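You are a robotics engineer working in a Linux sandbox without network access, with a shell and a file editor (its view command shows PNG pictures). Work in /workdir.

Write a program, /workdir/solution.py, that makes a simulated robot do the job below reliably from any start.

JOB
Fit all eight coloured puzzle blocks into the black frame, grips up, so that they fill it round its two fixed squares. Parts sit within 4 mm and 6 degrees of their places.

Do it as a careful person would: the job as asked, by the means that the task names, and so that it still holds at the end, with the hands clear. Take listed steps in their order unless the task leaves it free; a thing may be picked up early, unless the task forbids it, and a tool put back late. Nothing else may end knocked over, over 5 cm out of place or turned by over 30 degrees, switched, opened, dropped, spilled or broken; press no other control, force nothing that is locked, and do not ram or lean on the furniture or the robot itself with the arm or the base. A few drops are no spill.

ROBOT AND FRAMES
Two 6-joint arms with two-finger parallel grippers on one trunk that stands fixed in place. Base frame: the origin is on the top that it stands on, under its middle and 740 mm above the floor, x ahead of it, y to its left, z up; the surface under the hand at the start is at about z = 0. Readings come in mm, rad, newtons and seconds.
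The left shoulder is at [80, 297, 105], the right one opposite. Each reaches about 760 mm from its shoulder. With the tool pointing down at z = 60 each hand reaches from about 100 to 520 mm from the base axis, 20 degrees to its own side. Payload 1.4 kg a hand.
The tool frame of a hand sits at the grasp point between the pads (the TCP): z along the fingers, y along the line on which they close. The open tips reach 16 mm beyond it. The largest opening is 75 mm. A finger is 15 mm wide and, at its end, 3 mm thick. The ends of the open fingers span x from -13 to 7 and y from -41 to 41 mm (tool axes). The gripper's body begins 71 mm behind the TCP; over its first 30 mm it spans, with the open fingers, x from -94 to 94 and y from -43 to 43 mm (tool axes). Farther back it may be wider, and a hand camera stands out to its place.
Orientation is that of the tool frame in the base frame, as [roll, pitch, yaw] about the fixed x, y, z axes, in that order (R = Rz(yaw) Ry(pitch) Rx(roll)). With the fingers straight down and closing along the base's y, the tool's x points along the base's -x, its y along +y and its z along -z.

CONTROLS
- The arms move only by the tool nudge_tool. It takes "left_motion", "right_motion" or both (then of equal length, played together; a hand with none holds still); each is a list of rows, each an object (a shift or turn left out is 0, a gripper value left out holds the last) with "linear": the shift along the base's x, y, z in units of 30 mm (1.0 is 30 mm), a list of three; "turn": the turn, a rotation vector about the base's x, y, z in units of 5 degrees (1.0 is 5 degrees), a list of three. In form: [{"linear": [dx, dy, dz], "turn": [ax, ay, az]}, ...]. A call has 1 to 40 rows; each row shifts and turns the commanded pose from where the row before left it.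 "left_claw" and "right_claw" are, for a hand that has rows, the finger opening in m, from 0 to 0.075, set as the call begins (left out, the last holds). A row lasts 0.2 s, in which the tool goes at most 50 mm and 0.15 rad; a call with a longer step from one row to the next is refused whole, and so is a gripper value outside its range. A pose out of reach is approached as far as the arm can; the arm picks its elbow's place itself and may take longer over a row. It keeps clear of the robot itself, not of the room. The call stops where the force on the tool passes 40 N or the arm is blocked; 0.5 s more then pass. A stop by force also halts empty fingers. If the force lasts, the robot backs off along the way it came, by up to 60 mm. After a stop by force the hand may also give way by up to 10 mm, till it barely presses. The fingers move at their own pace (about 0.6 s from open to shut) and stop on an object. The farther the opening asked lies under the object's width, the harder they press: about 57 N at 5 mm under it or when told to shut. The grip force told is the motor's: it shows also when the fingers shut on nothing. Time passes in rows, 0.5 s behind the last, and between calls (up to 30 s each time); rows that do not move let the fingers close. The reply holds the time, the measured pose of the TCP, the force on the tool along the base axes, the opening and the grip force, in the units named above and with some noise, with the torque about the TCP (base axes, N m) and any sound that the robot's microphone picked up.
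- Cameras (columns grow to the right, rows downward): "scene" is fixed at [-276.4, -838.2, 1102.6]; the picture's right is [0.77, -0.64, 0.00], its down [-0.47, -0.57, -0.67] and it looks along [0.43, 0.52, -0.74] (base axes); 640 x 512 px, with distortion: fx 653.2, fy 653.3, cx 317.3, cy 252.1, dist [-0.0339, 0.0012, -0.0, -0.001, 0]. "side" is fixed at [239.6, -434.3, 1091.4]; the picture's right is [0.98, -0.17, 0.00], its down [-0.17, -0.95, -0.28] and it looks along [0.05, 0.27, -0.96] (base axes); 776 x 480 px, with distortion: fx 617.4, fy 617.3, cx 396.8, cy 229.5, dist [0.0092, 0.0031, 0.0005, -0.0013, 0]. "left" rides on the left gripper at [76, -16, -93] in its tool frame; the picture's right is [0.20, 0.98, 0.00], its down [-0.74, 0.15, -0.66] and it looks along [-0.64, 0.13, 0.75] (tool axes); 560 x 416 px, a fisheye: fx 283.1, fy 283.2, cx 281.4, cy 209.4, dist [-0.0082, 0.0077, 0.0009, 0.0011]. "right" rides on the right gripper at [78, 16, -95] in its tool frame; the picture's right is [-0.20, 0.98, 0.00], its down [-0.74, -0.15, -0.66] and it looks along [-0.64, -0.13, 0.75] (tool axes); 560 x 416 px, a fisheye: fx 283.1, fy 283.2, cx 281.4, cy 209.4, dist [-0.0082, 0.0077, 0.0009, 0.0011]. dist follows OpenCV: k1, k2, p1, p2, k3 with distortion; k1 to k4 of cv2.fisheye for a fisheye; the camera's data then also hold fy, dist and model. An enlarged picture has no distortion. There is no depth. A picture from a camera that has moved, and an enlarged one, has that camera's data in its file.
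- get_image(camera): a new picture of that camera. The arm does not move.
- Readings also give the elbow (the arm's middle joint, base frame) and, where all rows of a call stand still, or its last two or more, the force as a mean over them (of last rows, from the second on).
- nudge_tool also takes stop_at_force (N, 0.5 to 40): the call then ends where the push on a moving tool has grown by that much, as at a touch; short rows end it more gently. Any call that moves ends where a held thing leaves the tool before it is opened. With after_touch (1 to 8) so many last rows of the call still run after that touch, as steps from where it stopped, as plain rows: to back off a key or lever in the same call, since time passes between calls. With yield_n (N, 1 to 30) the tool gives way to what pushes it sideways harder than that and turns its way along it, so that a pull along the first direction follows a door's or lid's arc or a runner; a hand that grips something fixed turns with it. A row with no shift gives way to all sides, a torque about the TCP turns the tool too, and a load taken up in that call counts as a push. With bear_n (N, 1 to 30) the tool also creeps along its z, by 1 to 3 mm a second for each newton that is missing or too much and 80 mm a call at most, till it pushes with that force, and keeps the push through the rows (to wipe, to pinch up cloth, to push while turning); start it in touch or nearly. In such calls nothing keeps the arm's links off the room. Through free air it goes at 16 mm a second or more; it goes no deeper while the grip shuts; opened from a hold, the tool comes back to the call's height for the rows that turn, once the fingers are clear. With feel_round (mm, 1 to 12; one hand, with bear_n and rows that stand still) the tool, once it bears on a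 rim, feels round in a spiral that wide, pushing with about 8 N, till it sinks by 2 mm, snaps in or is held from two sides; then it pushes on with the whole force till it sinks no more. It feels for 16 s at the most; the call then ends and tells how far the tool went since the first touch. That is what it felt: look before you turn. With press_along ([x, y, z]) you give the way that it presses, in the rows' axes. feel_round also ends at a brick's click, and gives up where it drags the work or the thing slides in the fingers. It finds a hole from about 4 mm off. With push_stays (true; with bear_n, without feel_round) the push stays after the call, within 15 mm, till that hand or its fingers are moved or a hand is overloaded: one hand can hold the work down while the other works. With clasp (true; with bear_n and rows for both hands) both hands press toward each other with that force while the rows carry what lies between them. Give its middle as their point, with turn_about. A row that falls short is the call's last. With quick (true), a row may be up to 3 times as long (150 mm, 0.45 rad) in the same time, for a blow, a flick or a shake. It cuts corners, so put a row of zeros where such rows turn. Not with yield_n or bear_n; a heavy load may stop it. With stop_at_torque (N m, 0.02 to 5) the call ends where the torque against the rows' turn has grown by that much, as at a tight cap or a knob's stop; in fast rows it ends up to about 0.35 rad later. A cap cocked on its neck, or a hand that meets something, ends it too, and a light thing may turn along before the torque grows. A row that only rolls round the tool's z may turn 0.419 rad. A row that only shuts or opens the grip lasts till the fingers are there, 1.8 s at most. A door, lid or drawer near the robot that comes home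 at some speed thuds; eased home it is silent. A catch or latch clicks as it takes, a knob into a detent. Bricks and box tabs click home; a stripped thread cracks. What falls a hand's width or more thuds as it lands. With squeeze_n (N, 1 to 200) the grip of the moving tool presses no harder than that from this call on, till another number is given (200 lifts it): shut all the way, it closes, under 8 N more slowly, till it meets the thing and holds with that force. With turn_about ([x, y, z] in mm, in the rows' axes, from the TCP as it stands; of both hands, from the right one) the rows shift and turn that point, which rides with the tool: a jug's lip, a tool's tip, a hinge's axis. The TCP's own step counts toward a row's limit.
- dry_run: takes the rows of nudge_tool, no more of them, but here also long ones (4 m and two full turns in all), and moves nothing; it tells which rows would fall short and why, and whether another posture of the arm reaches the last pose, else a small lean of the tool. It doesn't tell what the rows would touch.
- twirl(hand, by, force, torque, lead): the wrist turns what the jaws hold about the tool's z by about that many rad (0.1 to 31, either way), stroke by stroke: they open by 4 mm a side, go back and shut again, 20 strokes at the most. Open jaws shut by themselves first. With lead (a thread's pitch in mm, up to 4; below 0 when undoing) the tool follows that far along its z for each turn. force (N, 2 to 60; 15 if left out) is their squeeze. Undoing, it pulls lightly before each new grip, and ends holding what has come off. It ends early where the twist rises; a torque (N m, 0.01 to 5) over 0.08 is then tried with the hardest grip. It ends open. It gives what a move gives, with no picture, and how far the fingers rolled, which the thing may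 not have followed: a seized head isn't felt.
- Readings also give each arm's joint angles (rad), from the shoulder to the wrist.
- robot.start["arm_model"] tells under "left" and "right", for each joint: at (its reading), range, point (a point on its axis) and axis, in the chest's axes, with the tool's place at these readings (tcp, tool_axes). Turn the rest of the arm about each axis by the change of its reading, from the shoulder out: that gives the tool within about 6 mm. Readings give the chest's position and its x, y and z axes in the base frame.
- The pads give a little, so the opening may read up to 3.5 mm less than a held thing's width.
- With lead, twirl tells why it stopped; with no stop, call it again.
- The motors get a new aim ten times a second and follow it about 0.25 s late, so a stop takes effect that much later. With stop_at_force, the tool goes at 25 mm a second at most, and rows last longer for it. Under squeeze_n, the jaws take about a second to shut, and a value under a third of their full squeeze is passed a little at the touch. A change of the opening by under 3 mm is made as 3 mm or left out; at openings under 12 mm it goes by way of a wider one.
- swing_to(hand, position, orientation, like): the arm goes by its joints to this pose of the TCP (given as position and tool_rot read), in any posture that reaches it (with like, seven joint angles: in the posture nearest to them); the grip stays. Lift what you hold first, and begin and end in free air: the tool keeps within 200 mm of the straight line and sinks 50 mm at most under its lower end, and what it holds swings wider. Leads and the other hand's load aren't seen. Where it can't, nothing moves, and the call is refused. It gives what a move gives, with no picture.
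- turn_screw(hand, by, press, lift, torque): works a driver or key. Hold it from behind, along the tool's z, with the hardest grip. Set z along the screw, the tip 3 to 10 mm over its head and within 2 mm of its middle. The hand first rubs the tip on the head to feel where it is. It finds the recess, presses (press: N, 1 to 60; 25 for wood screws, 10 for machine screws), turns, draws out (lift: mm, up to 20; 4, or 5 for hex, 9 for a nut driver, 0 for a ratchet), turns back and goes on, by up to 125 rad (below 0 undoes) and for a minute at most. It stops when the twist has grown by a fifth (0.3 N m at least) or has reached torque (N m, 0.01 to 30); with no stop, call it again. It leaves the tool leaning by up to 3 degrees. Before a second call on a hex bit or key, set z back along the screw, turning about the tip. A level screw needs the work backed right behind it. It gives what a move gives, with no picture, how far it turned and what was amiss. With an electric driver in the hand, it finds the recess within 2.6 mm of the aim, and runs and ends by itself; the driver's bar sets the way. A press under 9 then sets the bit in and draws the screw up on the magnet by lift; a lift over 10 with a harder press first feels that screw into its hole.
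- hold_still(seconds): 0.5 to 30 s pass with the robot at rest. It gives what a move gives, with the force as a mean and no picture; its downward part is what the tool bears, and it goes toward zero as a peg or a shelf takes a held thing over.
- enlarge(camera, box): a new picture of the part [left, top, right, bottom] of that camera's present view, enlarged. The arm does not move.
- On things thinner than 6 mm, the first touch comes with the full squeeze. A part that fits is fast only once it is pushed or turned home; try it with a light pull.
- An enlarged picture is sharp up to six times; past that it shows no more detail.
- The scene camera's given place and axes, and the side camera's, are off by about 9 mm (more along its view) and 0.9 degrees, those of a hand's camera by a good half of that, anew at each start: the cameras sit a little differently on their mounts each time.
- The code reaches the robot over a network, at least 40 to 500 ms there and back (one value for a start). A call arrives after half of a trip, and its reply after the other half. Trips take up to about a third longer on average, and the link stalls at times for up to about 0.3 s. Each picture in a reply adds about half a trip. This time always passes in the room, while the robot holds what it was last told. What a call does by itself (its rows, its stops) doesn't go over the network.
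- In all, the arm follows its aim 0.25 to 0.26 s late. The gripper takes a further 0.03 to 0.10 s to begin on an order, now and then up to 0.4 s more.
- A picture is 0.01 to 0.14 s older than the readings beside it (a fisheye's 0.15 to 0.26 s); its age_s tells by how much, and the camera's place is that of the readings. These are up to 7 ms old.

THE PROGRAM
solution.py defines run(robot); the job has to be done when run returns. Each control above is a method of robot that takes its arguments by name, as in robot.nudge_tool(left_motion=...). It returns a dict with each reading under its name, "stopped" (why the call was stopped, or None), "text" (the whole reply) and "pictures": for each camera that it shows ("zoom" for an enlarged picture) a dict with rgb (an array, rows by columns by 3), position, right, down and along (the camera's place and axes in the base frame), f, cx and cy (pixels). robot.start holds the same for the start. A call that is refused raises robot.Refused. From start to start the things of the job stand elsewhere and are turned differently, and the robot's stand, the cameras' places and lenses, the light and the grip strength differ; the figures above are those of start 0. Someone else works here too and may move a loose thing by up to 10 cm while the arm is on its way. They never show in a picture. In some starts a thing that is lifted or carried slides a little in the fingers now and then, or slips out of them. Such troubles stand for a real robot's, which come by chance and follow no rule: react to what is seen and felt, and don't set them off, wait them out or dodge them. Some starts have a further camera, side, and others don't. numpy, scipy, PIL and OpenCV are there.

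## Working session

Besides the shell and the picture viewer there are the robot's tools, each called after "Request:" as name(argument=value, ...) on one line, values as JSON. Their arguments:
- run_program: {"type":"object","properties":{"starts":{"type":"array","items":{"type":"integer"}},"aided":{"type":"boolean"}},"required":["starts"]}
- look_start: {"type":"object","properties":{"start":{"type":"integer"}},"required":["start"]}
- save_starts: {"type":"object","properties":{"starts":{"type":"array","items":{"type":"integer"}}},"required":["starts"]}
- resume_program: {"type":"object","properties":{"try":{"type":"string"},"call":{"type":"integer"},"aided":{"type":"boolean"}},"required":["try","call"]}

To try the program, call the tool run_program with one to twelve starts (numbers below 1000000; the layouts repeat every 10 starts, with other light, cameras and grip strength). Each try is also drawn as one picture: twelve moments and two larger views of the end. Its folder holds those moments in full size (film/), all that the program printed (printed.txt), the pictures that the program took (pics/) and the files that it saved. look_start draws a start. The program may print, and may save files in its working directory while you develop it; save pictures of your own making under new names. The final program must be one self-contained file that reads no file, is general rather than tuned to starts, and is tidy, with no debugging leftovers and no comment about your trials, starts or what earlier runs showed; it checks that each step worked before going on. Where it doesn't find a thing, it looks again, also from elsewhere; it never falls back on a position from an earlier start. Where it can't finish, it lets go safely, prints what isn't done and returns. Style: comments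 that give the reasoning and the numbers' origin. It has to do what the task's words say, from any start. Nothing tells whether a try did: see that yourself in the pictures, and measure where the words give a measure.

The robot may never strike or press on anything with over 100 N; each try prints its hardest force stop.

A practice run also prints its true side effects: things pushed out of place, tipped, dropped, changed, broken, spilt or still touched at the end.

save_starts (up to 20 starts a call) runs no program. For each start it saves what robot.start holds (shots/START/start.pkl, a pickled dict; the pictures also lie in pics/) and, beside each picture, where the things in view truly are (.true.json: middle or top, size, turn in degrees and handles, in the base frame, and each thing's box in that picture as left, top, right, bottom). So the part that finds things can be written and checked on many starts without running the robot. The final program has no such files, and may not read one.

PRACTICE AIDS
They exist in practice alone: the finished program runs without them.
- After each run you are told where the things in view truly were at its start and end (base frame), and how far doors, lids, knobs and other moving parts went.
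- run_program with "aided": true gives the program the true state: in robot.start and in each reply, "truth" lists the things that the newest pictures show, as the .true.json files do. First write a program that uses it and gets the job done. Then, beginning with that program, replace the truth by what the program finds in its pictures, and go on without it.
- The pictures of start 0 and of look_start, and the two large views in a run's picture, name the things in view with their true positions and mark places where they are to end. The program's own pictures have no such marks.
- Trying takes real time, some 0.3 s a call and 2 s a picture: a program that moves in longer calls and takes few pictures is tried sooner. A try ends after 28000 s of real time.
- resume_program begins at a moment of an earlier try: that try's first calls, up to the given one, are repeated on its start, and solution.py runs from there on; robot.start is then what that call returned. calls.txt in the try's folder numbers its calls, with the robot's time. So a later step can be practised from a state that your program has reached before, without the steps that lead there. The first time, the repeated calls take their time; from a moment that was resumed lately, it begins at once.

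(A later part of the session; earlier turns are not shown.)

Request:
run_program(starts=[10,2,3,5,6,18,9,28], aided=true)

```text
start 10: the program ran to its end; ended at 738 s after 428 calls; force stops 0; side effects: none; picture: runs/016_start10/film.png
truly, at the start (base frame, mm): puzzle block middle [173.0, 62.0, 19.0], turned -70.0 degrees; puzzle block middle [469.0, -132.0, 22.0], turned 59.0 degrees; puzzle block middle [319.0, -368.0, 22.0], turned -107.0 degrees; puzzle block middle [93.0, -161.0, 21.0], turned 99.0 degrees; puzzle block middle [588.0, -319.0, 22.0], turned -7.0 degrees; puzzle block middle [406.0, -385.0, 22.0], turned -137.0 degrees; puzzle block middle [291.0, 15.0, 22.0], turned -53.0 degrees; puzzle block middle [632.0, -471.0, 20.0], turned 18.0 degrees; puzzle frame middle [378.0, -237.0, 16.0], turned -45.0 degrees; puzzle board middle [378.0, -237.0, 7.0], turned -45.0 degrees; orange t-shirt middle [307.0, 210.0, 35.0], its own corners (two of the hem, then the upper outer ends) [[247.0, 164.0, 2.0], [295.0, 227.0, 2.0], [392.0, 148.0, 1.0], [209.0, 229.0, 1.0]], the middle of its top edge [412.0, 229.0, 2.0], 17% lying open; green t-shirt middle [828.0, -309.0, 38.0], its own corners (two of the hem, then the upper outer ends) [[884.0, -333.0, 2.0], [820.0, -321.0, 1.0], [771.0, -227.0, 1.0], [852.0, -259.0, 1.0]], the middle of its top edge [812.0, -285.0, 64.0], 16% lying open
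truly, at the end (base frame, mm): puzzle block middle [357.0, -187.0, 27.0], turned -45.0 degrees; puzzle block middle [386.0, -202.0, 27.0], turned 135.0 degrees; puzzle block middle [422.0, -223.0, 27.0], turned -45.0 degrees; puzzle block middle [436.0, -251.0, 27.0], turned -45.0 degrees; puzzle block middle [343.0, -215.0, 27.0], turned -45.0 degrees; puzzle block middle [372.0, -258.0, 27.0], turned -45.0 degrees; puzzle block middle [387.0, -286.0, 27.0], turned -45.0 degrees; puzzle block middle [344.0, -257.0, 27.0], turned -45.0 degrees; puzzle frame middle [378.0, -237.0, 16.0], turned -45.0 degrees; puzzle board middle [378.0, -237.0, 7.0], turned -45.0 degrees; orange t-shirt middle [307.0, 210.0, 35.0], its own corners (two of the hem, then the upper outer ends) [[247.0, 164.0, 2.0], [295.0, 227.0, 2.0], [392.0, 148.0, 1.0], [209.0, 229.0, 1.0]], the middle of its top edge [412.0, 229.0, 2.0], 17% lying open
68 -0.  ] [ 4.4  29.   12.8  11.17 15.72 10.38] #411
      inch [  0.   -14.25   0.     0.    -0.    -0.  ] [ 4.4   8.5  12.8   7.62 19.06 10.38] #412
      inch [  0.   -13.57   0.     0.    -0.     0.  ] [ 4.4  25.77 12.8   7.62 19.06 10.38] #413
      inch [ 0.   0.   0.   2.2 -0.  -0. ] [ 4.4  20.25 12.8   7.62 19.06 10.38] #414
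      inch [ 0.    0.    0.   -0.   -2.03 -0.  ] [ 4.4  20.25 12.8   7.62 19.06 10.38] #415
      inch [ 0.  0.  0. -0.  0. -0.] [ 4.4  20.25 12.8   7.62 17.94 10.38] #416
entered teal [ 0.05 -0.21 -0.02] z 8.34 tilt 0.70 target [-0.1  -0.52  0.27] 0.11 #416
      inch [  0.    33.86   0.   -10.75   0.    -0.  ] [ 4.4  13.64 12.8  12.02  9.6  11.6 ] #416
      inch [ 0.   20.24  0.   -5.79  0.   -0.  ] [ 4.4  14.19 12.8  11.16  9.6  11.6 ] #417
      inch [ 0.    6.8   0.   -2.77  0.   -0.  ] [ 4.4  14.75 12.8  12.78  9.6  11.6 ] #418
      inch [ 0.    6.09  0.   -0.    2.54 -0.  ] [ 4.4  22.12 12.8  14.    9.6  11.6 ] #419
      inch [ 0.    5.97  0.   -0.    3.05 -0.  ] [ 4.4  29.05 12.8  14.   12.66 11.6 ] #420
      inch [ 0.   6.4  0.  -0.   0.  -0. ] [ 4.4  29.05 12.8  14.   18.64 11.6 ] #421
   [107] sight fra 0.80/222 ora 1.00/20 blu 1.00/4 whi 0.69/59 pur 1.00/12 red 0.78/46 gre 0.94/17 yel 0.84/129 tea 0.96/57
floor teal [ 0.11 -0.72  0.01] z 0.51 tilt 1.28 target [ 0.1  -0.46  0.39] 0.70 #423
      go [-0.81 -8.87 -1.2  -4.12  0.86 -0.63] [ 1.34 -0.7   2.43  0.51  0.63 -0.01] #425
   [108] sight fra 0.90/308 ora 0.97/69 blu 0.94/69 whi 0.87/31 pur 1.00/19 red 0.81/63 gre 0.85/87 yel 0.85/85 tea 0.97/60
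seat teal 0.97 0.27 0.12 | ora [-0.66 -0.37 -0.18] blu [-1.45 -0.58 -0.35] whi [ 0.02 -0.75  0.1 ] pur [-0.14 -0.77  0.3 ] red [ 0.44 -0.77 -0.21] gre [-0.66 -0.57 -0.15] yel [ 0.19 -0.75  0.12] tea [ 0.01 -1.27  0.61] #426
      go [ 2.43 -1.86  0.01 -7.69  1.84  1.48] [ 1.86 -0.49  0.18 -0.08  0.54  0.05] #427
   [109] sight fra 0.96/293 ora 0.97/71 blu 0.97/62 whi 0.94/64 pur 0.80/65 red 0.84/38 gre 0.95/76 yel 0.91/58 tea 0.94/80
seat orange 0.97 -0.04 0.08 | ora [-0.83 -0.48 -0.02] #428
seat blue 0.97 -0.40 0.09 | blu [-1.69 -0.91 -0.13] #428
seat white 0.94 0.12 0.10 | whi [-0.42 -0.75  0.09] #428
seat purple 0.80 0.80 0.15 | pur [-0.54 -0.76  0.19] #428
seat red 0.84 0.14 0.08 | red [ 0.35 -0.84 -0.27] #428
seat green 0.95 -0.01 0.10 | gre [-0.76 -0.78  0.07] #428
seat yellow 0.91 0.12 0.06 | yel [ 0.14 -0.66  0.08] #428
seat teal 0.94 0.45 0.13 | tea [-0.11 -1.07  0.44] #428
All eight blocks are in the frame.

start 2: the program ran to its end; ended at 996 s after 457 calls; force stops 0; side effects: orange tee is still touched; picture: runs/016_start2/film.png
truly, at the start (base frame, mm): puzzle block middle [187.0, 63.0, 20.0], turned -89.0 degrees; puzzle block middle [463.0, -63.0, 22.0], turned -57.0 degrees; puzzle block middle [617.0, -471.0, 22.0], turned -171.0 degrees; puzzle block middle [231.0, -24.0, 22.0], turned 53.0 degrees; puzzle block middle [606.0, -305.0, 22.0], turned -129.0 degrees; puzzle block middle [553.0, -382.0, 22.0], turned -167.0 degrees; puzzle block middle [175.0, -94.0, 22.0], turned -39.0 degrees; puzzle block middle [369.0, -367.0, 20.0], turned -50.0 degrees; orange t-shirt middle [342.0, 246.0, 34.0], its own corners (two of the hem, then the upper outer ends) [[283.0, 199.0, 2.0], [330.0, 263.0, 2.0], [427.0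, 183.0, 1.0], [244.0, 264.0, 1.0]], the middle of its top edge [449.0, 266.0, 2.0], 18% lying open; puzzle frame middle [414.0, -202.0, 16.0], turned -45.0 degrees; puzzle board middle [414.0, -202.0, 7.0], turned -45.0 degrees
truly, at the end (base frame, mm): puzzle block middle [393.0, -151.0, 27.0], turned -45.0 degrees; puzzle block middle [422.0, -165.0, 27.0], turned 135.0 degrees; puzzle block middle [457.0, -187.0, 27.0], turned -45.0 degrees; puzzle block middle [471.0, -215.0, 27.0], turned -45.0 degrees; puzzle block middle [379.0, -179.0, 27.0], turned -45.0 degrees; puzzle block middle [407.0, -222.0, 27.0], turned -45.0 degrees; puzzle block middle [422.0, -251.0, 27.0], turned -45.0 degrees; puzzle block middle [379.0, -222.0, 27.0], turned -45.0 degrees; orange t-shirt middle [342.0, 246.0, 34.0], its own corners (two of the hem, then the upper outer ends) [[283.0, 199.0, 2.0], [330.0, 263.0, 2.0], [427.0, 183.0, 1.0], [244.0, 264.0, 1.0]], the middle of its top edge [449.0, 266.0, 2.0], 18% lying open; puzzle frame middle [414.0, -201.0, 16.0], turned -45.0 degrees; puzzle board middle [414.0, -202.0, 7.0], turned -45.0 degrees
1 10.89] #443
   [102] sight fra 0.92/89 pur 0.72/61 tea 1.00/15 ora 0.87/107 red 0.92/13 gre 0.84/117 whi 0.83/137 yel 0.94/34 blu 0.91/117
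gate [ 0.   16.93  0.    0.27  2.62  4.15] blue [-0.77 -0.93 -0.21] z 15.27 tilt 1.81 target [-0.23 -0.44  0.11] 0.36 #444
      inch [ 0.   19.43  0.   -0.   -2.72 -4.15] [ 4.4  18.56 12.8  12.29  9.6  11.6 ] #444
      inch [ 0.   18.33  0.   -0.   -5.35 -6.07] [ 4.4  28.47 12.8  12.29  9.73 14.42] #445
      inch [ 0.    6.93  0.   -1.62 -3.83 -0.  ] [ 4.4  28.48 12.8  12.29 12.74 12.74] #446
      inch [ 0.  0.  0.  0.  0. -0.] [ 4.4  31.14 12.8  10.92 15.36 12.74] #447
entered blue [ 0.17 -0.23 -0.04] z 8.18 tilt 0.92 target [-0.23 -0.44  0.11] 0.36 #447
      inch [ 0.   23.01  0.   -6.83  0.   -0.  ] [ 4.4  18.58 12.8  12.21  9.6  11.6 ] #447
      inch [ 0.   20.61  0.   -6.95 -0.   -0.  ] [ 4.4  28.7  12.8  14.33  9.6  11.6 ] #448
      inch [ 0.    8.27  0.   -2.34 -0.   -0.  ] [ 4.4  25.26 12.8  13.52  9.6  11.6 ] #449
      inch [ 0.  0.  0. -0. -0. -0.] [ 4.4  29.67 12.8  11.24  9.6  11.6 ] #450
   [103] sight fra 0.94/101 pur 0.75/57 tea 1.00/13 ora 0.82/97 red 0.92/13 gre 0.66/95 whi 0.82/114 yel 0.97/33 blu 0.28/57
   [104] close blu 0.51/119
held [-0.04  1.07  1.38 -0.6  -0.17 -0.16] #452
floor blue [-0.01  1.11 -0.31] z 1.33 tilt 0.54 target [-0.36 -0.36  0.27] 0.39 #452
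      go [  0.61 -11.62   0.03  -6.9    0.2   -6.32] [ 2.29  1.22  4.16 -0.51  0.92  0.41] #454
   [105] sight fra 0.85/237 pur 0.85/117 tea 0.84/56 ora 0.93/74 red 0.85/100 gre 0.94/63 whi 0.90/78 yel 0.89/108 blu 0.98/65
seat blue 0.98 1.21 0.34 | pur [-0.66 -0.69 -0.2 ] tea [ 0.06 -0.52  0.47] ora [-0.28 -0.67 -0.19] red [ 0.55 -0.86 -0.12] gre [-0.46 -0.65  0.16] whi [ 0.19 -0.7   0.13] yel [ 0.41 -0.8  -0.23] blu [0.37 0.06 0.1 ] #455
      go [-3.21 -6.14 -1.19 -3.21 -1.78 -1.16] [ 1.15  0.87  2.13  0.07  0.6  -0.11] #456
   [106] sight fra 0.96/277 pur 0.89/70 tea 0.88/100 ora 0.96/49 red 0.96/48 gre 0.97/73 whi 0.91/79 yel 0.90/60 blu 0.95/62
seat purple 0.89 0.12 0.17 | pur [-0.74 -0.62  0.  ] #457
seat teal 0.88 0.24 0.18 | tea [ 0.04 -0.44  0.35] #457
seat orange 0.96 0.01 0.11 | ora [-0.34 -0.9  -0.15] #457
seat red 0.96 -0.06 0.17 | red [ 0.65 -0.98 -0.09] #457
seat green 0.97 -0.11 0.06 | gre [-0.43 -0.94  0.27] #457
seat white 0.91 0.47 0.21 | whi [ 0.23 -0.67  0.22] #457
seat yellow 0.90 0.30 0.12 | yel [ 0.57 -0.6  -0.22] #457
seat blue 0.95 0.24 0.04 | blu [-0.14 -0.48  0.21] #457
All eight blocks are in the frame.

start 3: the program ran to its end; ended at 878 s after 470 calls; force stops 0; side effects: none; picture: runs/016_start3/film.png
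truly, at the start (base frame, mm): puzzle block middle [361.0, 164.0, 20.0], turned -172.0 degrees; puzzle block middle [401.0, -45.0, 22.0], turned 95.0 degrees; puzzle block middle [258.0, -390.0, 22.0], turned 167.0 degrees; puzzle block middle [290.0, 140.0, 22.0], turned 101.0 degrees; puzzle block middle [291.0, -51.0, 22.0], turned 171.0 degrees; puzzle block middle [291.0, -489.0, 22.0], turned -120.0 degrees; puzzle block middle [156.0, -177.0, 22.0], turned -22.0 degrees; puzzle block middle [405.0, -493.0, 22.0], turned 69.0 degrees; puzzle frame middle [300.0, -185.0, 16.0], turned -90.0 degrees; puzzle board middle [300.0, -185.0, 7.0], turned -90.0 degrees; orange t-shirt middle [566.0, 181.0, 35.0], its own corners (two of the hem, then the upper outer ends) [[491.0, 191.0, 2.0], [569.0, 202.0, 2.0], [582.0, 77.0, 1.0], [510.0, 264.0, 1.0]], the middle of its top edge [653.0, 121.0, 2.0], 17% lying open; green t-shirt middle [567.0, -554.0, 38.0], its own corners (two of the hem, then the upper outer ends) [[589.0, -611.0, 2.0], [553.0, -556.0, 1.0], [585.0, -456.0, 1.0], [620.0, -536.0, 1.0]], the middle of its top edge [572.0, -526.0, 64.0], 16% lying open
truly, at the end (base frame, mm): puzzle block middle [321.0, -134.0, 27.0], turned -90.0 degrees; puzzle block middle [331.0, -164.0, 27.0], turned -90.0 degrees; puzzle block middle [341.0, -204.0, 27.0], turned -90.0 degrees; puzzle block middle [331.0, -234.0, 27.0], turned -90.0 degrees; puzzle block middle [291.0, -144.0, 27.0], turned -90.0 degrees; puzzle block middle [281.0, -194.0, 27.0], turned -90.0 degrees; puzzle block middle [271.0, -224.0, 27.0], turned -90.0 degrees; puzzle block middle [262.0, -174.0, 27.0], turned -90.0 degrees; puzzle frame middle [301.0, -185.0, 16.0], turned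 -90.0 degrees; puzzle board middle [300.0, -185.0, 7.0], turned -90.0 degrees; orange t-shirt middle [566.0, 181.0, 35.0], its own corners (two of the hem, then the upper outer ends) [[491.0, 191.0, 2.0], [569.0, 202.0, 2.0], [582.0, 77.0, 1.0], [510.0, 264.0, 1.0]], the middle of its top edge [653.0, 121.0, 2.0], 17% lying open
0.  ] [ 4.4  21.23 12.8  12.41  9.6  11.6 ] #453
      inch [ 0.   -0.    0.   -2.51 -0.   -0.  ] [ 4.4  19.47 12.8  12.41 11.79 11.6 ] #454
      inch [ 0.   -0.    0.   -2.15 -1.87 -0.  ] [ 4.4  19.47 12.8  15.56 11.79 11.6 ] #455
      inch [ 0.   -0.    0.   -1.93 -0.   -0.  ] [ 4.4  19.47 12.8  18.22 14.04 11.6 ] #456
      inch [ 0. -0.  0. -0. -0. -0.] [ 4.4  19.47 12.8  17.33 14.04 11.6 ] #457
entered red [-0.39  0.29 -0.15] z 6.75 tilt 0.33 target [ 0.48 -0.51  0.04] 0.31 #457
      inch [  0.    24.99   0.   -10.71  -0.    -0.  ] [ 4.4  15.18 12.8  12.32  9.6  11.6 ] #457
      inch [ 0.   17.74  0.   -8.25 -2.95 -0.  ] [ 4.4  22.03 12.8  15.01  9.6  11.6 ] #458
      inch [ 0.    3.4   0.   -5.08 -3.21 -4.31] [ 4.4  19.42 12.8  18.49 11.53 11.6 ] #459
      inch [ 0.    3.36  0.   -3.87 -0.   -0.  ] [ 4.4  21.93 12.8  24.65 15.35 15.66] #460
      inch [ 0.    3.36  0.   -3.59 -0.   -0.  ] [ 4.4  25.62 12.8  27.4  15.35 15.66] #461
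      inch [ 0.    3.3   0.   -2.82 -2.43 -0.  ] [ 4.4  30.56 12.8  27.4  15.35 15.66] #462
      inch [ 0.    3.43  0.   -3.54 -0.   -0.  ] [ 4.4  30.97 12.8  27.4  18.31 15.66] #463
   [104] sight fra 0.94/155 pur 0.00/0 blu 0.90/39 whi 0.96/23 yel 0.96/118 tea 1.00/24 gre 0.88/116 ora 0.00/0 red 1.00/48
floor red [-0.18 -0.03 -0.07] z 0.59 tilt 0.43 target [ 0.47 -0.5   0.06] 0.30 #465
      go [ 3.28 -3.88 -9.95  2.42  0.52  1.49] [ 2.32  1.09  3.43 -0.51  0.4   0.11] #467
   [105] sight fra 0.98/318 pur 1.00/14 blu 0.71/73 whi 1.00/42 yel 0.92/48 tea 0.86/97 gre 0.95/77 ora 0.74/34 red 0.98/64
seat red 0.98 0.22 0.13 | pur [ 0.73 -0.66  0.3 ] blu [ 0.55 -0.33 -0.04] whi [ 0.42 -0.41  0.26] yel [ 0.78 -0.72 -0.12] tea [ 0.68 -1.04  0.32] gre [ 0.88 -0.59 -0.01] ora [ 0.25 -0.49  0.31] red [ 0.69 -0.7   0.15] #468
      go [ -3.78  -2.08 -10.8    7.87   3.58   1.59] [ 0.37  1.54  3.1  -0.2   0.29 -0.31] #469
   [106] sight fra 0.99/300 pur 0.73/94 blu 0.85/66 whi 0.94/48 yel 0.91/64 tea 0.83/77 gre 0.94/33 ora 0.98/48 red 0.92/63
seat purple 0.73 -0.15 0.39 | pur [ 0.7  -0.55  0.25] #470
seat blue 0.85 -0.21 0.10 | blu [ 0.81 -0.66 -0.02] #470
seat white 0.94 0.08 0.06 | whi [ 0.59 -0.43  0.09] #470
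seat yellow 0.91 -0.09 0.10 | yel [ 0.91 -0.77  0.1 ] #470
seat teal 0.83 1.04 0.06 | tea [ 0.46 -0.88  0.27] #470
seat green 0.94 -0.50 0.09 | gre [ 0.95 -1.11 -0.16] #470
seat orange 0.98 0.01 0.14 | ora [ 0.21 -0.71  0.32] #470
seat red 0.92 0.02 0.12 | red [ 0.82 -0.87  0.18] #470
All eight blocks are in the frame.

start 5: the program ran to its end; ended at 887 s after 463 calls; force stops 0; side effects: none; picture: runs/016_start5/film.png
truly, at the start (base frame, mm): puzzle block middle [193.0, -18.0, 22.0], turned 66.0 degrees; puzzle block middle [484.0, -158.0, 22.0], turned -9.0 degrees; puzzle block middle [537.0, -400.0, 22.0], turned -137.0 degrees; puzzle block middle [72.0, -140.0, 21.0], turned -94.0 degrees; puzzle block middle [563.0, -236.0, 22.0], turned -65.0 degrees; puzzle block middle [557.0, -488.0, 22.0], turned -1.0 degrees; puzzle block middle [208.0, -247.0, 22.0], turned -69.0 degrees; puzzle block middle [626.0, -320.0, 22.0], turned 109.0 degrees; orange t-shirt middle [307.0, 210.0, 35.0], its own corners (two of the hem, then the upper outer ends) [[247.0, 164.0, 2.0], [295.0, 227.0, 2.0], [392.0, 148.0, 1.0], [209.0, 229.0, 1.0]], the middle of its top edge [412.0, 229.0, 2.0], 17% lying open; puzzle frame middle [378.0, -237.0, 16.0], turned -45.0 degrees; puzzle board middle [378.0, -237.0, 7.0], turned -45.0 degrees
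truly, at the end (base frame, mm): puzzle block middle [357.0, -187.0, 27.0], turned -45.0 degrees; puzzle block middle [386.0, -202.0, 27.0], turned 135.0 degrees; puzzle block middle [421.0, -223.0, 27.0], turned -45.0 degrees; puzzle block middle [435.0, -251.0, 27.0], turned -45.0 degrees; puzzle block middle [344.0, -216.0, 27.0], turned -45.0 degrees; puzzle block middle [557.0, -488.0, 22.0], turned -1.0 degrees; puzzle block middle [385.0, -286.0, 27.0], turned -45.0 degrees; puzzle block middle [343.0, -258.0, 27.0], turned -45.0 degrees; puzzle frame middle [378.0, -237.0, 16.0], turned -45.0 degrees; puzzle board middle [378.0, -237.0, 7.0], turned -45.0 degrees; orange t-shirt middle [307.0, 210.0, 35.0], its own corners (two of the hem, then the upper outer ends) [[247.0, 164.0, 2.0], [295.0, 227.0, 2.0], [392.0, 148.0, 1.0], [209.0, 229.0, 1.0]], the middle of its top edge [412.0, 229.0, 2.0], 17% lying open
 it is no longer where it was
      go [-1.   -7.69 -3.44 -2.04  0.67 -0.92] [ 3.6   1.36  3.9  -0.3   0.69  0.11] #435
      go [ 3.87 -5.24  0.26 -2.55  1.49 -0.61] [ 0.57 -0.88  1.32 -0.05  0.43  0.25] #437
   [130] inspect 0.69 fra 0.69/278
   [131] close fra 0.78/469
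      go [ -2.73  -3.25  -6.31  -1.13 -11.63 -10.72] [ 2.98 -0.21  2.43  0.59  0.61  0.47] #440
   [132] inspect 0.64 whi 0.81/196
   [133] close whi 0.86/219
rough [ -5.34   0.    30.81   0.   151.22   0.  ] 28.00 [-0.36  0.85  1.01  0.87  1.43 -0.32] #442
BLOCK white [ 563.13 -476.33   -0.21   -0.01    0.05   -0.01] False 28.00 [-0.36  0.85  1.01  0.87  1.43 -0.32] #442
      go [-2.69  0.48 -7.49 -2.29 -0.16  0.14] [ 2.54  2.16  1.23 -0.23  0.5  -0.07] #443
   [134] close whi 0.36/187
Setback with the white block: it is no longer where it was
      go [  0.78 -10.6   -1.42  -5.53   2.36   0.25] [ 4.69  0.87  4.54 -0.42  0.9   0.16] #446
      go [ 0.98 -5.38  1.2  -3.36 -0.3  -4.18] [ 0.52 -0.16  1.13  0.03  0.43  0.29] #448
   [135] inspect 0.70 fra 0.70/278
   [136] close fra 0.79/473
      go [-4.04 -2.09 -5.69  1.2  -9.76  1.47] [ 2.01  0.16  1.96  0.44  0.37 -0.29] #451
   [137] inspect 0.60 whi 0.79/196
   [138] close whi 0.87/215
rough [ -5.34   0.    30.81   0.   151.22   0.  ] 28.00 [-0.36  0.85  1.01  0.86  1.43 -0.32] #453
BLOCK white [ 563.31 -476.45   -0.51   -0.01    0.05   -0.01] False 28.00 [-0.36  0.85  1.01  0.86  1.43 -0.32] #453
      go [-1.96  1.07 -5.48 -4.66  2.11 -0.06] [ 2.22  2.15  0.5  -0.33  0.44 -0.02] #454
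   [139] close whi 0.50/138
Setback with the white block: it is no longer where it was
      go [-0.7  -4.39 -0.44 -4.16 -0.68  1.87] [ 2.24  0.66  1.83 -0.15  0.49 -0.07] #457
      go [ 1.53 -7.83  3.6  -1.31 -3.31 -4.2 ] [-0.57 -0.83  1.42  0.2   0.32  0.32] #459
   [140] inspect 0.69 fra 0.69/277
   [141] close fra 0.78/468
      go [-0.46 -6.2   0.56  0.09  1.93  1.97] [-0.13  0.37  1.65 -0.11  0.32 -0.14] #462
   [142] sight fra 0.95/449 pur 0.92/113 ora 0.90/62 red 0.92/36 gre 0.97/91 blu 0.94/69 yel 0.94/86 tea 0.89/106
seat purple 0.92 1.05 0.19 | pur [ 0.69  0.55 -0.1 ] #463
seat orange 0.90 0.20 0.15 | ora [-0.16  0.32 -0.21] #463
seat red 0.92 0.04 0.11 | red [ 0.47 -0.57 -0.26] #463
seat green 0.97 0.37 0.16 | gre [-0.41 -0.23 -0.43] #463
seat blue 0.94 -0.11 0.29 | blu [-0.74 -0.23 -0.52] #463
seat yellow 0.94 0.53 0.08 | yel [-0.57 -0.02 -0.05] #463
seat teal 0.89 0.38 0.27 | tea [-0.08  0.5  -0.38] #463
Not done: white not in the frame.

start 6: the program ran to its end; ended at 970 s after 497 calls; force stops 0; side effects: none; picture: runs/016_start6/film.png
truly, at the start (base frame, mm): puzzle block middle [157.0, 27.0, 21.0], turned -26.0 degrees; puzzle block middle [385.0, -23.0, 22.0], turned 158.0 degrees; puzzle block middle [508.0, -384.0, 22.0], turned 22.0 degrees; puzzle block middle [122.0, -88.0, 22.0], turned 120.0 degrees; puzzle block middle [582.0, -170.0, 22.0], turned -5.0 degrees; puzzle block middle [562.0, -435.0, 22.0], turned 45.0 degrees; puzzle block middle [303.0, 25.0, 22.0], turned -108.0 degrees; puzzle block middle [666.0, -311.0, 22.0], turned -79.0 degrees; orange t-shirt middle [341.0, 247.0, 34.0], its own corners (two of the hem, then the upper outer ends) [[283.0, 199.0, 2.0], [330.0, 263.0, 2.0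], [427.0, 183.0, 1.0], [244.0, 264.0, 1.0]], the middle of its top edge [449.0, 267.0, 2.0], 18% lying open; puzzle frame middle [414.0, -202.0, 16.0], turned -45.0 degrees; puzzle board middle [414.0, -202.0, 7.0], turned -45.0 degrees
truly, at the end (base frame, mm): puzzle block middle [393.0, -151.0, 27.0], turned -45.0 degrees; puzzle block middle [421.0, -165.0, 27.0], turned -45.0 degrees; puzzle block middle [456.0, -186.0, 27.0], turned -45.0 degrees; puzzle block middle [471.0, -215.0, 27.0], turned -45.0 degrees; puzzle block middle [379.0, -179.0, 27.0], turned -45.0 degrees; puzzle block middle [407.0, -221.0, 27.0], turned -45.0 degrees; puzzle block middle [421.0, -250.0, 27.0], turned -45.0 degrees; puzzle block middle [379.0, -221.0, 27.0], turned -44.0 degrees; orange t-shirt middle [341.0, 247.0, 34.0], its own corners (two of the hem, then the upper outer ends) [[283.0, 199.0, 2.0], [330.0, 263.0, 2.0], [427.0, 183.0, 1.0], [244.0, 264.0, 1.0]], the middle of its top edge [449.0, 267.0, 2.0], 18% lying open; puzzle frame middle [414.0, -201.0, 16.0], turned -45.0 degrees; puzzle board middle [414.0, -201.0, 7.0], turned -45.0 degrees
91/113
      go [  1.7  -12.32  -1.12   1.51  -6.96   2.31] [-1.11 -1.77  4.23  0.78  0.11 -0.  ] #483
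   [107] sight fra 0.78/198 ora 1.00/17 red 0.89/38 pur 1.00/15 gre 1.00/11 blu 1.00/1 whi 0.86/64 yel 0.94/111 tea 0.90/114
gate [0.   4.27 0.   2.23 0.11 0.53] teal [-0.54 -0.79  0.03] z 9.85 tilt 1.10 target [ 0.67 -0.35  0.53] 0.14 #484
      inch [ 0.    7.52  0.    0.   -0.   -0.  ] [ 4.4  15.37 12.8  12.3   9.6  11.6 ] #484
      inch [ 0.    6.34  0.    0.   -0.   -0.  ] [ 4.4 22.8 12.8 12.3  9.6 11.6] #485
      inch [ 0. -0.  0.  0. -0. -0.] [ 4.4 21.1 12.8 12.3  9.6 11.6] #486
entered teal [-0.17  0.28  0.01] z 6.82 tilt 0.61 target [ 0.67 -0.35  0.53] 0.14 #486
      inch [ 0.   25.47  0.   -8.54 -4.07 -0.  ] [ 4.4  15.37 12.8  12.29  9.6  11.6 ] #486
      inch [ 0.   22.09  0.   -3.72 -2.94 -0.  ] [ 4.4  27.81 12.8   9.67 12.32 11.6 ] #487
      inch [ 0.    5.84  0.   -0.   -2.47  0.  ] [ 4.4  21.17 12.8  11.42 12.24 11.6 ] #488
      inch [ 0.    4.89  0.   -2.35 -0.    0.  ] [ 4.4  27.63 12.8  11.42 15.01 11.6 ] #489
      inch [ 0.    4.93  0.   -0.   -0.    0.  ] [ 4.4  31.21 12.8  13.95 15.01 11.6 ] #490
   [108] sight fra 0.58/199 ora 1.00/17 red 0.77/39 pur 1.00/12 gre 1.00/17 blu 1.00/1 whi 0.87/60 yel 0.89/108 tea 0.88/60
floor teal [ 1.14 -0.68 -0.04] z 0.59 tilt 0.31 target [ 0.67 -0.35  0.55] 0.13 #492
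      go [-0.26 -8.8  -4.32 -3.47 -0.46  1.37] [ 1.2  -1.78  3.54  0.75  0.57 -0.05] #494
   [109] sight fra 0.89/267 ora 0.98/83 red 0.89/54 pur 0.68/22 gre 0.95/59 blu 0.98/64 whi 0.88/32 yel 0.95/66 tea 0.95/63
seat teal 0.95 0.41 0.16 | ora [ 0.06 -0.81 -0.26] red [ 0.72 -0.93 -0.21] pur [ 0.34 -0.04  0.37] gre [ 0.37 -0.92 -0.08] blu [ 0.89 -0.9  -0.01] whi [ 1.03 -0.88 -0.07] yel [ 0.69 -0.66  0.28] tea [ 0.8  -1.36  0.67] #495
      go [-0.09 -7.53 -1.8  -6.19  1.34 -1.58] [ 2.04  0.32  2.59 -0.08  0.89  0.09] #496
   [110] sight fra 0.99/311 ora 0.95/61 red 0.90/30 pur 0.84/81 gre 0.96/56 blu 0.97/61 whi 0.96/72 yel 0.93/42 tea 0.95/79
seat orange 0.95 -0.17 0.08 | ora [-0.17 -0.84 -0.16] #497
seat red 0.90 -0.17 0.03 | red [ 0.63 -1.08 -0.26] #497
seat purple 0.84 0.03 0.21 | pur [ 0.14 -0.07  0.21] #497
seat green 0.96 -0.31 0.11 | gre [ 0.24 -1.09 -0.17] #497
seat blue 0.97 -0.43 0.02 | blu [ 0.63 -1.03  0.02] #497
seat white 0.96 0.27 0.11 | whi [ 0.85 -0.73 -0.  ] #497
seat yellow 0.93 -0.41 0.05 | yel [ 0.66 -0.84  0.38] #497
seat teal 0.95 -0.84 0.11 | tea [ 0.31 -1.31  0.67] #497
All eight blocks are in the frame.

start 18: the program ran to its end; ended at 934 s after 447 calls; force stops 0; side effects: none; picture: runs/016_start18/film.png
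truly, at the start (base frame, mm): puzzle block middle [156.0, 32.0, 22.0], turned -57.0 degrees; puzzle block middle [344.0, -22.0, 22.0], turned -122.0 degrees; puzzle block middle [255.0, -315.0, 22.0], turned 69.0 degrees; puzzle block middle [125.0, -73.0, 22.0], turned -149.0 degrees; puzzle block middle [474.0, -136.0, 22.0], turned 10.0 degrees; puzzle block middle [549.0, -417.0, 22.0], turned 81.0 degrees; puzzle block middle [197.0, -180.0, 22.0], turned 100.0 degrees; puzzle block middle [355.0, -400.0, 22.0], turned 136.0 degrees; puzzle frame middle [378.0, -237.0, 16.0], turned -45.0 degrees; puzzle board middle [378.0, -237.0, 7.0], turned -45.0 degrees; orange t-shirt middle [307.0, 210.0, 35.0], its own corners (two of the hem, then the upper outer ends) [[247.0, 164.0, 2.0], [295.0, 227.0, 2.0], [392.0, 148.0, 1.0], [209.0, 229.0, 1.0]], the middle of its top edge [412.0, 229.0, 2.0], 17% lying open; green t-shirt middle [828.0, -309.0, 38.0], its own corners (two of the hem, then the upper outer ends) [[884.0, -333.0, 2.0], [820.0, -321.0, 1.0], [771.0, -227.0, 1.0], [852.0, -259.0, 1.0]], the middle of its top edge [812.0, -285.0, 64.0], 16% lying open
truly, at the end (base frame, mm): puzzle block middle [359.0, -187.0, 27.0], turned -44.0 degrees; puzzle block middle [387.0, -201.0, 27.0], turned -45.0 degrees; puzzle block middle [422.0, -223.0, 27.0], turned -45.0 degrees; puzzle block middle [436.0, -251.0, 27.0], turned -45.0 degrees; puzzle block middle [345.0, -215.0, 27.0], turned -45.0 degrees; puzzle block middle [373.0, -258.0, 27.0], turned -45.0 degrees; puzzle block middle [387.0, -286.0, 27.0], turned -45.0 degrees; puzzle block middle [345.0, -258.0, 27.0], turned -45.0 degrees; puzzle frame middle [379.0, -237.0, 16.0], turned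 -45.0 degrees; puzzle board middle [378.0, -237.0, 7.0], turned -45.0 degrees; orange t-shirt middle [307.0, 210.0, 35.0], its own corners (two of the hem, then the upper outer ends) [[247.0, 164.0, 2.0], [295.0, 227.0, 2.0], [392.0, 148.0, 1.0], [209.0, 229.0, 1.0]], the middle of its top edge [412.0, 229.0, 2.0], 17% lying open
   0.  ] [ 4.4  23.79 12.8  19.41 13.45 15.33] #430
      inch [ 0.    0.    0.   -1.74  2.53  0.  ] [ 4.4  23.79 12.8  22.82 13.45 15.33] #431
      inch [ 0.   3.2  0.  -0.  -0.   0. ] [ 4.4  23.79 12.8  22.74 11.15 15.33] #432
      inch [ 0.    0.    0.    0.   -2.22  0.  ] [ 4.4  21.96 12.8  22.74 11.15 15.33] #433
      inch [ 0. -0.  0.  0. -0.  0.] [ 4.4  21.96 12.8  22.74 13.9  15.33] #434
entered white [-0.08  0.12  0.18] z 7.47 tilt 0.78 target [-0.59 -0.86 -0.46] -0.09 #434
      inch [ 0.   26.93  0.   -9.87 -0.    0.  ] [ 4.4  15.49 12.8  12.5   9.6  11.6 ] #434
      inch [ 0.   19.27  0.   -6.38  0.    4.61] [ 4.4  22.45 12.8  11.6   9.6  11.6 ] #435
      inch [ 0.    0.    0.   -4.78 -0.    0.  ] [ 4.4  16.06 12.8  15.04  9.6  13.17] #436
      inch [ 0.    0.    0.   -3.33 -0.    0.  ] [ 4.4  16.06 12.8  18.83  9.6  13.17] #437
      inch [ 0.    0.    0.   -2.39  0.    4.08] [ 4.4  16.06 12.8  22.29  9.6  13.17] #438
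      inch [ 0.    0.    0.   -2.67 -0.    4.1 ] [ 4.4  16.06 12.8  24.53  9.6  18.39] #439
      inch [ 0.    0.    0.   -3.03 -0.    0.  ] [ 4.4  16.06 12.8  27.63  9.6  21.05] #440
   [107] sight fra 0.87/184 pur 1.00/11 blu 0.86/71 ora 0.92/66 tea 0.88/146 red 0.91/46 gre 0.85/107 yel 0.90/128 whi 0.82/38
floor white [-0.45  0.02 -0.37] z 0.38 tilt 1.07 target [-0.66 -0.58 -0.12] 0.23 #442
      go [-2.86 -5.26 -9.4  -2.53 -1.67 -2.46] [ 2.89 -2.06  3.62  0.8   0.57 -0.05] #444
   [108] sight fra 0.94/302 pur 0.97/68 blu 0.95/57 ora 0.96/69 tea 0.94/83 red 0.91/67 gre 0.87/76 yel 0.91/65 whi 0.97/58
seat white 0.97 -0.01 0.18 | pur [-0.44 -0.19 -0.21] blu [-0.77 -0.47  0.27] ora [-0.4  -0.55 -0.26] tea [-0.79 -1.   -0.36] red [-0.28 -0.63  0.88] gre [-0.58 -0.39 -0.13] yel [-0.93 -1.25 -0.04] whi [-1.16 -0.58 -0.5 ] #445
      go [ 0.39 -8.15 -1.8  -3.6  -3.91 -1.93] [ 1.39 -0.68  2.6   0.23  0.77  0.13] #446
   [109] sight fra 1.00/250 pur 0.86/36 blu 0.97/62 ora 0.98/50 tea 0.86/44 red 0.94/71 gre 0.93/46 yel 0.90/51 whi 0.89/56
seat purple 0.86 -0.01 0.10 | pur [-0.91 -0.25 -0.16] #447
seat blue 0.97 -0.42 0.01 | blu [-1.06 -0.89  0.23] #447
seat orange 0.98 -0.32 0.07 | ora [-0.73 -0.91 -0.14] #447
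seat teal 0.86 -0.43 0.06 | tea [-1.08 -0.93 -0.3 ] #447
seat red 0.94 -0.25 0.24 | red [-0.58 -1.01  0.31] #447
seat green 0.93 -0.04 0.05 | gre [-0.65 -0.89 -0.13] #447
seat yellow 0.90 -0.54 0.08 | yel [-0.96 -1.3  -0.16] #447
seat white 0.89 -0.15 0.04 | whi [-1.34 -0.74 -0.43] #447
All eight blocks are in the frame.

start 9: the program ran to its end; ended at 1047 s after 614 calls; force stops 0; side effects: none; picture: runs/016_start9/film.png
truly, at the start (base frame, mm): puzzle block middle [207.0, -59.0, 22.0], turned 69.0 degrees; puzzle block middle [381.0, 12.0, 22.0], turned 123.0 degrees; puzzle block middle [639.0, -301.0, 22.0], turned -88.0 degrees; puzzle block middle [156.0, 35.0, 19.0], turned 49.0 degrees; puzzle block middle [537.0, -260.0, 22.0], turned 149.0 degrees; puzzle block middle [571.0, -363.0, 22.0], turned -138.0 degrees; puzzle block middle [276.0, 59.0, 22.0], turned -55.0 degrees; puzzle block middle [343.0, -279.0, 22.0], turned -50.0 degrees; orange t-shirt middle [342.0, 246.0, 34.0], its own corners (two of the hem, then the upper outer ends) [[283.0, 199.0, 2.0], [330.0, 263.0, 2.0], [427.0, 183.0, 1.0], [244.0, 264.0, 1.0]], the middle of its top edge [449.0, 266.0, 2.0], 18% lying open; puzzle frame middle [414.0, -202.0, 16.0], turned -45.0 degrees; puzzle board middle [414.0, -202.0, 7.0], turned -45.0 degrees
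truly, at the end (base frame, mm): puzzle block middle [393.0, -152.0, 27.0], turned -45.0 degrees; puzzle block middle [422.0, -166.0, 27.0], turned -45.0 degrees; puzzle block middle [457.0, -188.0, 27.0], turned -45.0 degrees; puzzle block middle [471.0, -215.0, 27.0], turned -45.0 degrees; puzzle block middle [379.0, -180.0, 27.0], turned -45.0 degrees; puzzle block middle [408.0, -222.0, 27.0], turned -45.0 degrees; puzzle block middle [422.0, -251.0, 27.0], turned -45.0 degrees; puzzle block middle [379.0, -223.0, 27.0], turned -45.0 degrees; orange t-shirt middle [342.0, 246.0, 34.0], its own corners (two of the hem, then the upper outer ends) [[283.0, 199.0, 2.0], [330.0, 263.0, 2.0], [427.0, 183.0, 1.0], [244.0, 264.0, 1.0]], the middle of its top edge [449.0, 266.0, 2.0], 18% lying open; puzzle frame middle [414.0, -201.0, 16.0], turned -45.0 degrees; puzzle board middle [414.0, -202.0, 7.0], turned -45.0 degrees
.  ] [ 4.4  17.43 12.8  12.23  9.6  11.6 ] #597
      inch [ 0.    6.69  0.   -2.07 -0.   -0.  ] [ 4.4  20.25 12.8  12.23  9.6  11.6 ] #598
      inch [ 0.    3.31  0.    1.78 -0.    0.  ] [ 4.4  23.59 12.8  10.97  9.6  11.6 ] #599
      inch [ 0. -0.  0.  0. -0.  0.] [ 4.4  20.77 12.8  10.09  9.6  11.6 ] #600
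entered purple [-0.02  0.13  0.03] z 7.02 tilt 0.54 target [-0.39 -0.25  0.15] 0.37 #600
      inch [ 0.   22.48  0.   -7.93 -0.    0.  ] [ 4.4  17.45 12.8  12.12  9.6  11.6 ] #600
      inch [ 0.   15.45  0.   -5.13 -4.26 -0.  ] [ 4.4  23.49 12.8  10.21  9.6  11.6 ] #601
      inch [ 0.    5.03  0.   -0.    0.    0.  ] [ 4.4  21.59 12.8  12.74 12.17 11.6 ] #602
      inch [ 0.    3.64  0.   -0.   -0.    0.  ] [ 4.4  26.5  12.8  12.74 12.17 11.6 ] #603
      inch [ 0.    2.94  0.   -1.73  0.    0.  ] [ 4.4  31.64 12.8  12.74 12.17 11.6 ] #604
      inch [ 0.    2.86  0.   -0.   -0.   -0.  ] [ 4.4  33.81 12.8  14.72 12.17 11.6 ] #605
      inch [ 0.    2.96  0.   -1.55 -0.   -0.  ] [ 4.4  33.81 12.8  14.72 12.17 11.6 ] #606
      inch [ 0.    3.35  0.   -0.   -4.14 -0.  ] [ 4.4  33.81 12.8  17.4  12.17 11.6 ] #607
   [158] sight fra 0.95/170 tea 0.82/80 ora 0.87/62 whi 0.97/90 gre 0.74/27 yel 1.00/7 blu 0.89/47 red 0.00/0 pur 0.94/66
floor purple [ 0.17 -0.22 -0.31] z 0.27 tilt 0.30 target [-0.44 -0.27  0.39] 0.24 #609
      go [-1.34 -9.38  1.19 -6.1  -2.76  3.36] [ 1.23 -1.41  2.96  0.68  0.47 -0.25] #611
   [159] sight fra 0.95/217 tea 0.93/74 ora 0.98/114 whi 0.94/35 gre 0.94/62 yel 0.89/44 blu 0.81/58 red 0.89/9 pur 0.90/96
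seat purple 0.90 -0.44 0.18 | tea [-0.44 -0.41  0.27] ora [-0.35 -0.53  0.15] whi [-0.28 -0.72  0.28] gre [-0.75 -0.24 -0.06] yel [-0.56 -0.71  0.08] blu [-0.83 -0.09  0.44] red [ 0.35 -0.95 -0.02] pur [-0.61 -0.4   0.13] #612
      go [ 1.1  -2.92 -0.98 -0.64  0.05 -3.16] [ 0.43 -0.23  1.14  0.01  0.26  0.24] #613
   [160] sight fra 0.94/408 tea 0.97/90 ora 0.98/57 whi 0.90/71 gre 0.95/77 yel 0.91/57 blu 0.96/76 red 0.87/45 pur 0.94/109
seat teal 0.97 -1.10 0.06 | tea [-0.65 -0.41  0.28] #614
seat orange 0.98 -0.24 0.09 | ora [-0.63 -0.76  0.02] #614
seat white 0.90 -0.30 0.17 | whi [-0.43 -0.91  0.01] #614
seat green 0.95 -0.57 0.05 | gre [-0.86 -0.57  0.08] #614
seat yellow 0.91 -0.29 0.02 | yel [-0.26 -0.8  -0.07] #614
seat blue 0.96 -0.64 0.04 | blu [-1.18 -0.47  0.44] #614
seat red 0.87 -0.58 0.17 | red [-0.15 -1.08 -0.31] #614
seat purple 0.94 -0.61 0.21 | pur [-0.7  -0.43  0.19] #614
All eight blocks are in the frame.

start 28: the program ran to its end; ended at 1747 s after 814 calls; force stops 0; side effects: none; picture: runs/016_start28/film.png
truly, at the start (base frame, mm): puzzle block middle [156.0, 32.0, 22.0], turned -57.0 degrees; puzzle block middle [344.0, -22.0, 22.0], turned -122.0 degrees; puzzle block middle [255.0, -315.0, 22.0], turned 69.0 degrees; puzzle block middle [125.0, -73.0, 22.0], turned -149.0 degrees; puzzle block middle [474.0, -136.0, 22.0], turned 10.0 degrees; puzzle block middle [549.0, -417.0, 22.0], turned 81.0 degrees; puzzle block middle [197.0, -180.0, 22.0], turned 100.0 degrees; puzzle block middle [355.0, -400.0, 22.0], turned 136.0 degrees; puzzle frame middle [378.0, -237.0, 16.0], turned -45.0 degrees; puzzle board middle [378.0, -237.0, 7.0], turned -45.0 degrees; orange t-shirt middle [307.0, 210.0,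 35.0], its own corners (two of the hem, then the upper outer ends) [[247.0, 164.0, 2.0], [295.0, 227.0, 2.0], [392.0, 148.0, 1.0], [209.0, 229.0, 1.0]], the middle of its top edge [412.0, 229.0, 2.0], 17% lying open; green t-shirt middle [828.0, -309.0, 38.0], its own corners (two of the hem, then the upper outer ends) [[884.0, -333.0, 2.0], [820.0, -321.0, 1.0], [771.0, -227.0, 1.0], [852.0, -259.0, 1.0]], the middle of its top edge [812.0, -285.0, 64.0], 16% lying open
truly, at the end (base frame, mm): puzzle block middle [156.0, 32.0, 22.0], turned -57.0 degrees; puzzle block middle [344.0, -22.0, 22.0], turned -122.0 degrees; puzzle block middle [255.0, -315.0, 22.0], turned 69.0 degrees; puzzle block middle [125.0, -73.0, 22.0], turned -149.0 degrees; puzzle block middle [474.0, -136.0, 22.0], turned 10.0 degrees; puzzle block middle [549.0, -417.0, 22.0], turned 81.0 degrees; puzzle block middle [197.0, -180.0, 22.0], turned 100.0 degrees; puzzle block middle [355.0, -400.0, 22.0], turned 136.0 degrees; orange t-shirt middle [307.0, 210.0, 35.0], its own corners (two of the hem, then the upper outer ends) [[247.0, 164.0, 2.0], [295.0, 227.0, 2.0], [392.0, 148.0, 1.0], [209.0, 229.0, 1.0]], the middle of its top edge [412.0, 229.0, 2.0], 17% lying open; puzzle frame middle [378.0, -237.0, 16.0], turned -45.0 degrees; puzzle board middle [378.0, -237.0, 7.0], turned -45.0 degrees
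-6.43   0.45 -13.99   4.53  -5.87] [ 3.24 -1.64  1.28 -0.17  1.14  0.79] #740
      go [ -3.49  -2.87   5.9   12.13 -13.07  11.57] [-4.34 -1.51  0.17  0.71 -0.86 -0.85] #743
      go [ 5.33 -5.85  0.76 -2.91 -0.02 -3.14] [ 0.33 -0.77  0.65  0.06  0.46  0.48] #746
      go [ 6.12 -2.41  4.12  6.29  5.82  1.09] [-2.52 -0.14 -0.2  -0.26 -0.46  0.28] #749
      go [ 10.86   6.31  -5.29  -6.99   1.03 -13.03] [ 3.09 -1.07 -0.22  0.06  0.34  1.35] #752
Setback: the hand's camera does not show the fingertips
      go [ 2.5   0.99 -0.58 -0.41  0.1   0.5 ] [ 0.26 -0.43 -0.05  0.02 -0.    0.11] #756
      go [-0.56  0.34 -0.27  4.93 -0.56 -2.5 ] [-1.11  0.12  0.22  0.02 -0.29  0.11] #758
      go [-4.64  1.69 -8.46 -1.21 -0.51 15.85] [ 2.31  0.74  1.16 -0.03  0.45 -1.16] #761
      go [-2.04 -2.94 -2.89  7.83 -6.31  1.4 ] [-1.19 -0.43  1.87  0.34 -0.11 -0.19] #764
      go [  0.19  -0.41  18.14  -8.65   3.09 -16.51] [-2.22  1.18 -4.04 -0.18 -0.52  0.95] #767
      go [ -2.23  -7.58   7.14   6.65 -14.91  12.84] [-3.32 -2.3   1.18  0.83 -0.35 -0.85] #770
      go [ 8.63  1.29  2.12 -4.42  1.61  0.11] [ 0.63 -1.2  -0.84  0.01  0.06  0.48] #773
      go [ 10.64 -10.2    2.04   8.16  -0.26  -3.3 ] [-2.75 -1.74  1.58  0.14 -0.    0.78] #776
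      go [10.94 -0.49 -1.64 -5.87 -0.48  5.69] [ 1.77 -2.17  0.15  0.15  0.46  0.29] #779
Setback: the hand's camera does not show the fingertips
      go [ 0. -0.  0. -0.  0.  0.] [0. 0. 0. 0. 0. 0.] #783
      go [-1.57 -0.4  -1.04  6.43 -0.67 -3.5 ] [-1.3   0.3   0.56  0.02 -0.28  0.11] #785
      go [-1.45  1.05 -6.03 -3.02 -1.53  0.34] [ 2.17  0.21  0.78  0.07  0.46 -0.1 ] #788
      go [-3.19 -9.6   3.34 10.26 -3.94 -1.68] [-3.27  0.48  2.81  0.19 -0.23 -0.08] #791
      go [ 1.3  -5.18  0.09 -7.93  6.82  1.21] [ 1.87  0.65  1.25 -0.37  0.74  0.01] #794
      go [ -4.16  -3.46   7.17   9.28 -10.77  -0.8 ] [-3.95 -0.37 -0.02  0.56 -0.74 -0.18] #797
      go [ 2.22 -4.91  3.88 -6.97  1.11  2.65] [ 0.63 -0.31 -0.33 -0.04  0.46 -0.03] #800
      go [ -3.77  -2.14   2.     4.22   3.4  -15.45] [-1.53  1.89  0.11 -0.24 -0.23  0.67] #803
      go [ 1.35 -6.38 -1.32 -9.3  -1.37  1.19] [ 2.32 -0.51  0.86  0.09  0.97  0.01] #806
Setback: the hand's camera does not show the fingertips
      go [ 0.   -0.1   0.47 -0.38  0.    0.  ] [-0.02 -0.   -0.1   0.    0.    0.  ] #810
      go [-0.   -0.1   0.47 -0.37 -0.   -0.  ] [-0.02 -0.   -0.1   0.    0.    0.  ] #813
Not done: red, orange, yellow, green, teal, blue, purple, white not in the frame.
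```

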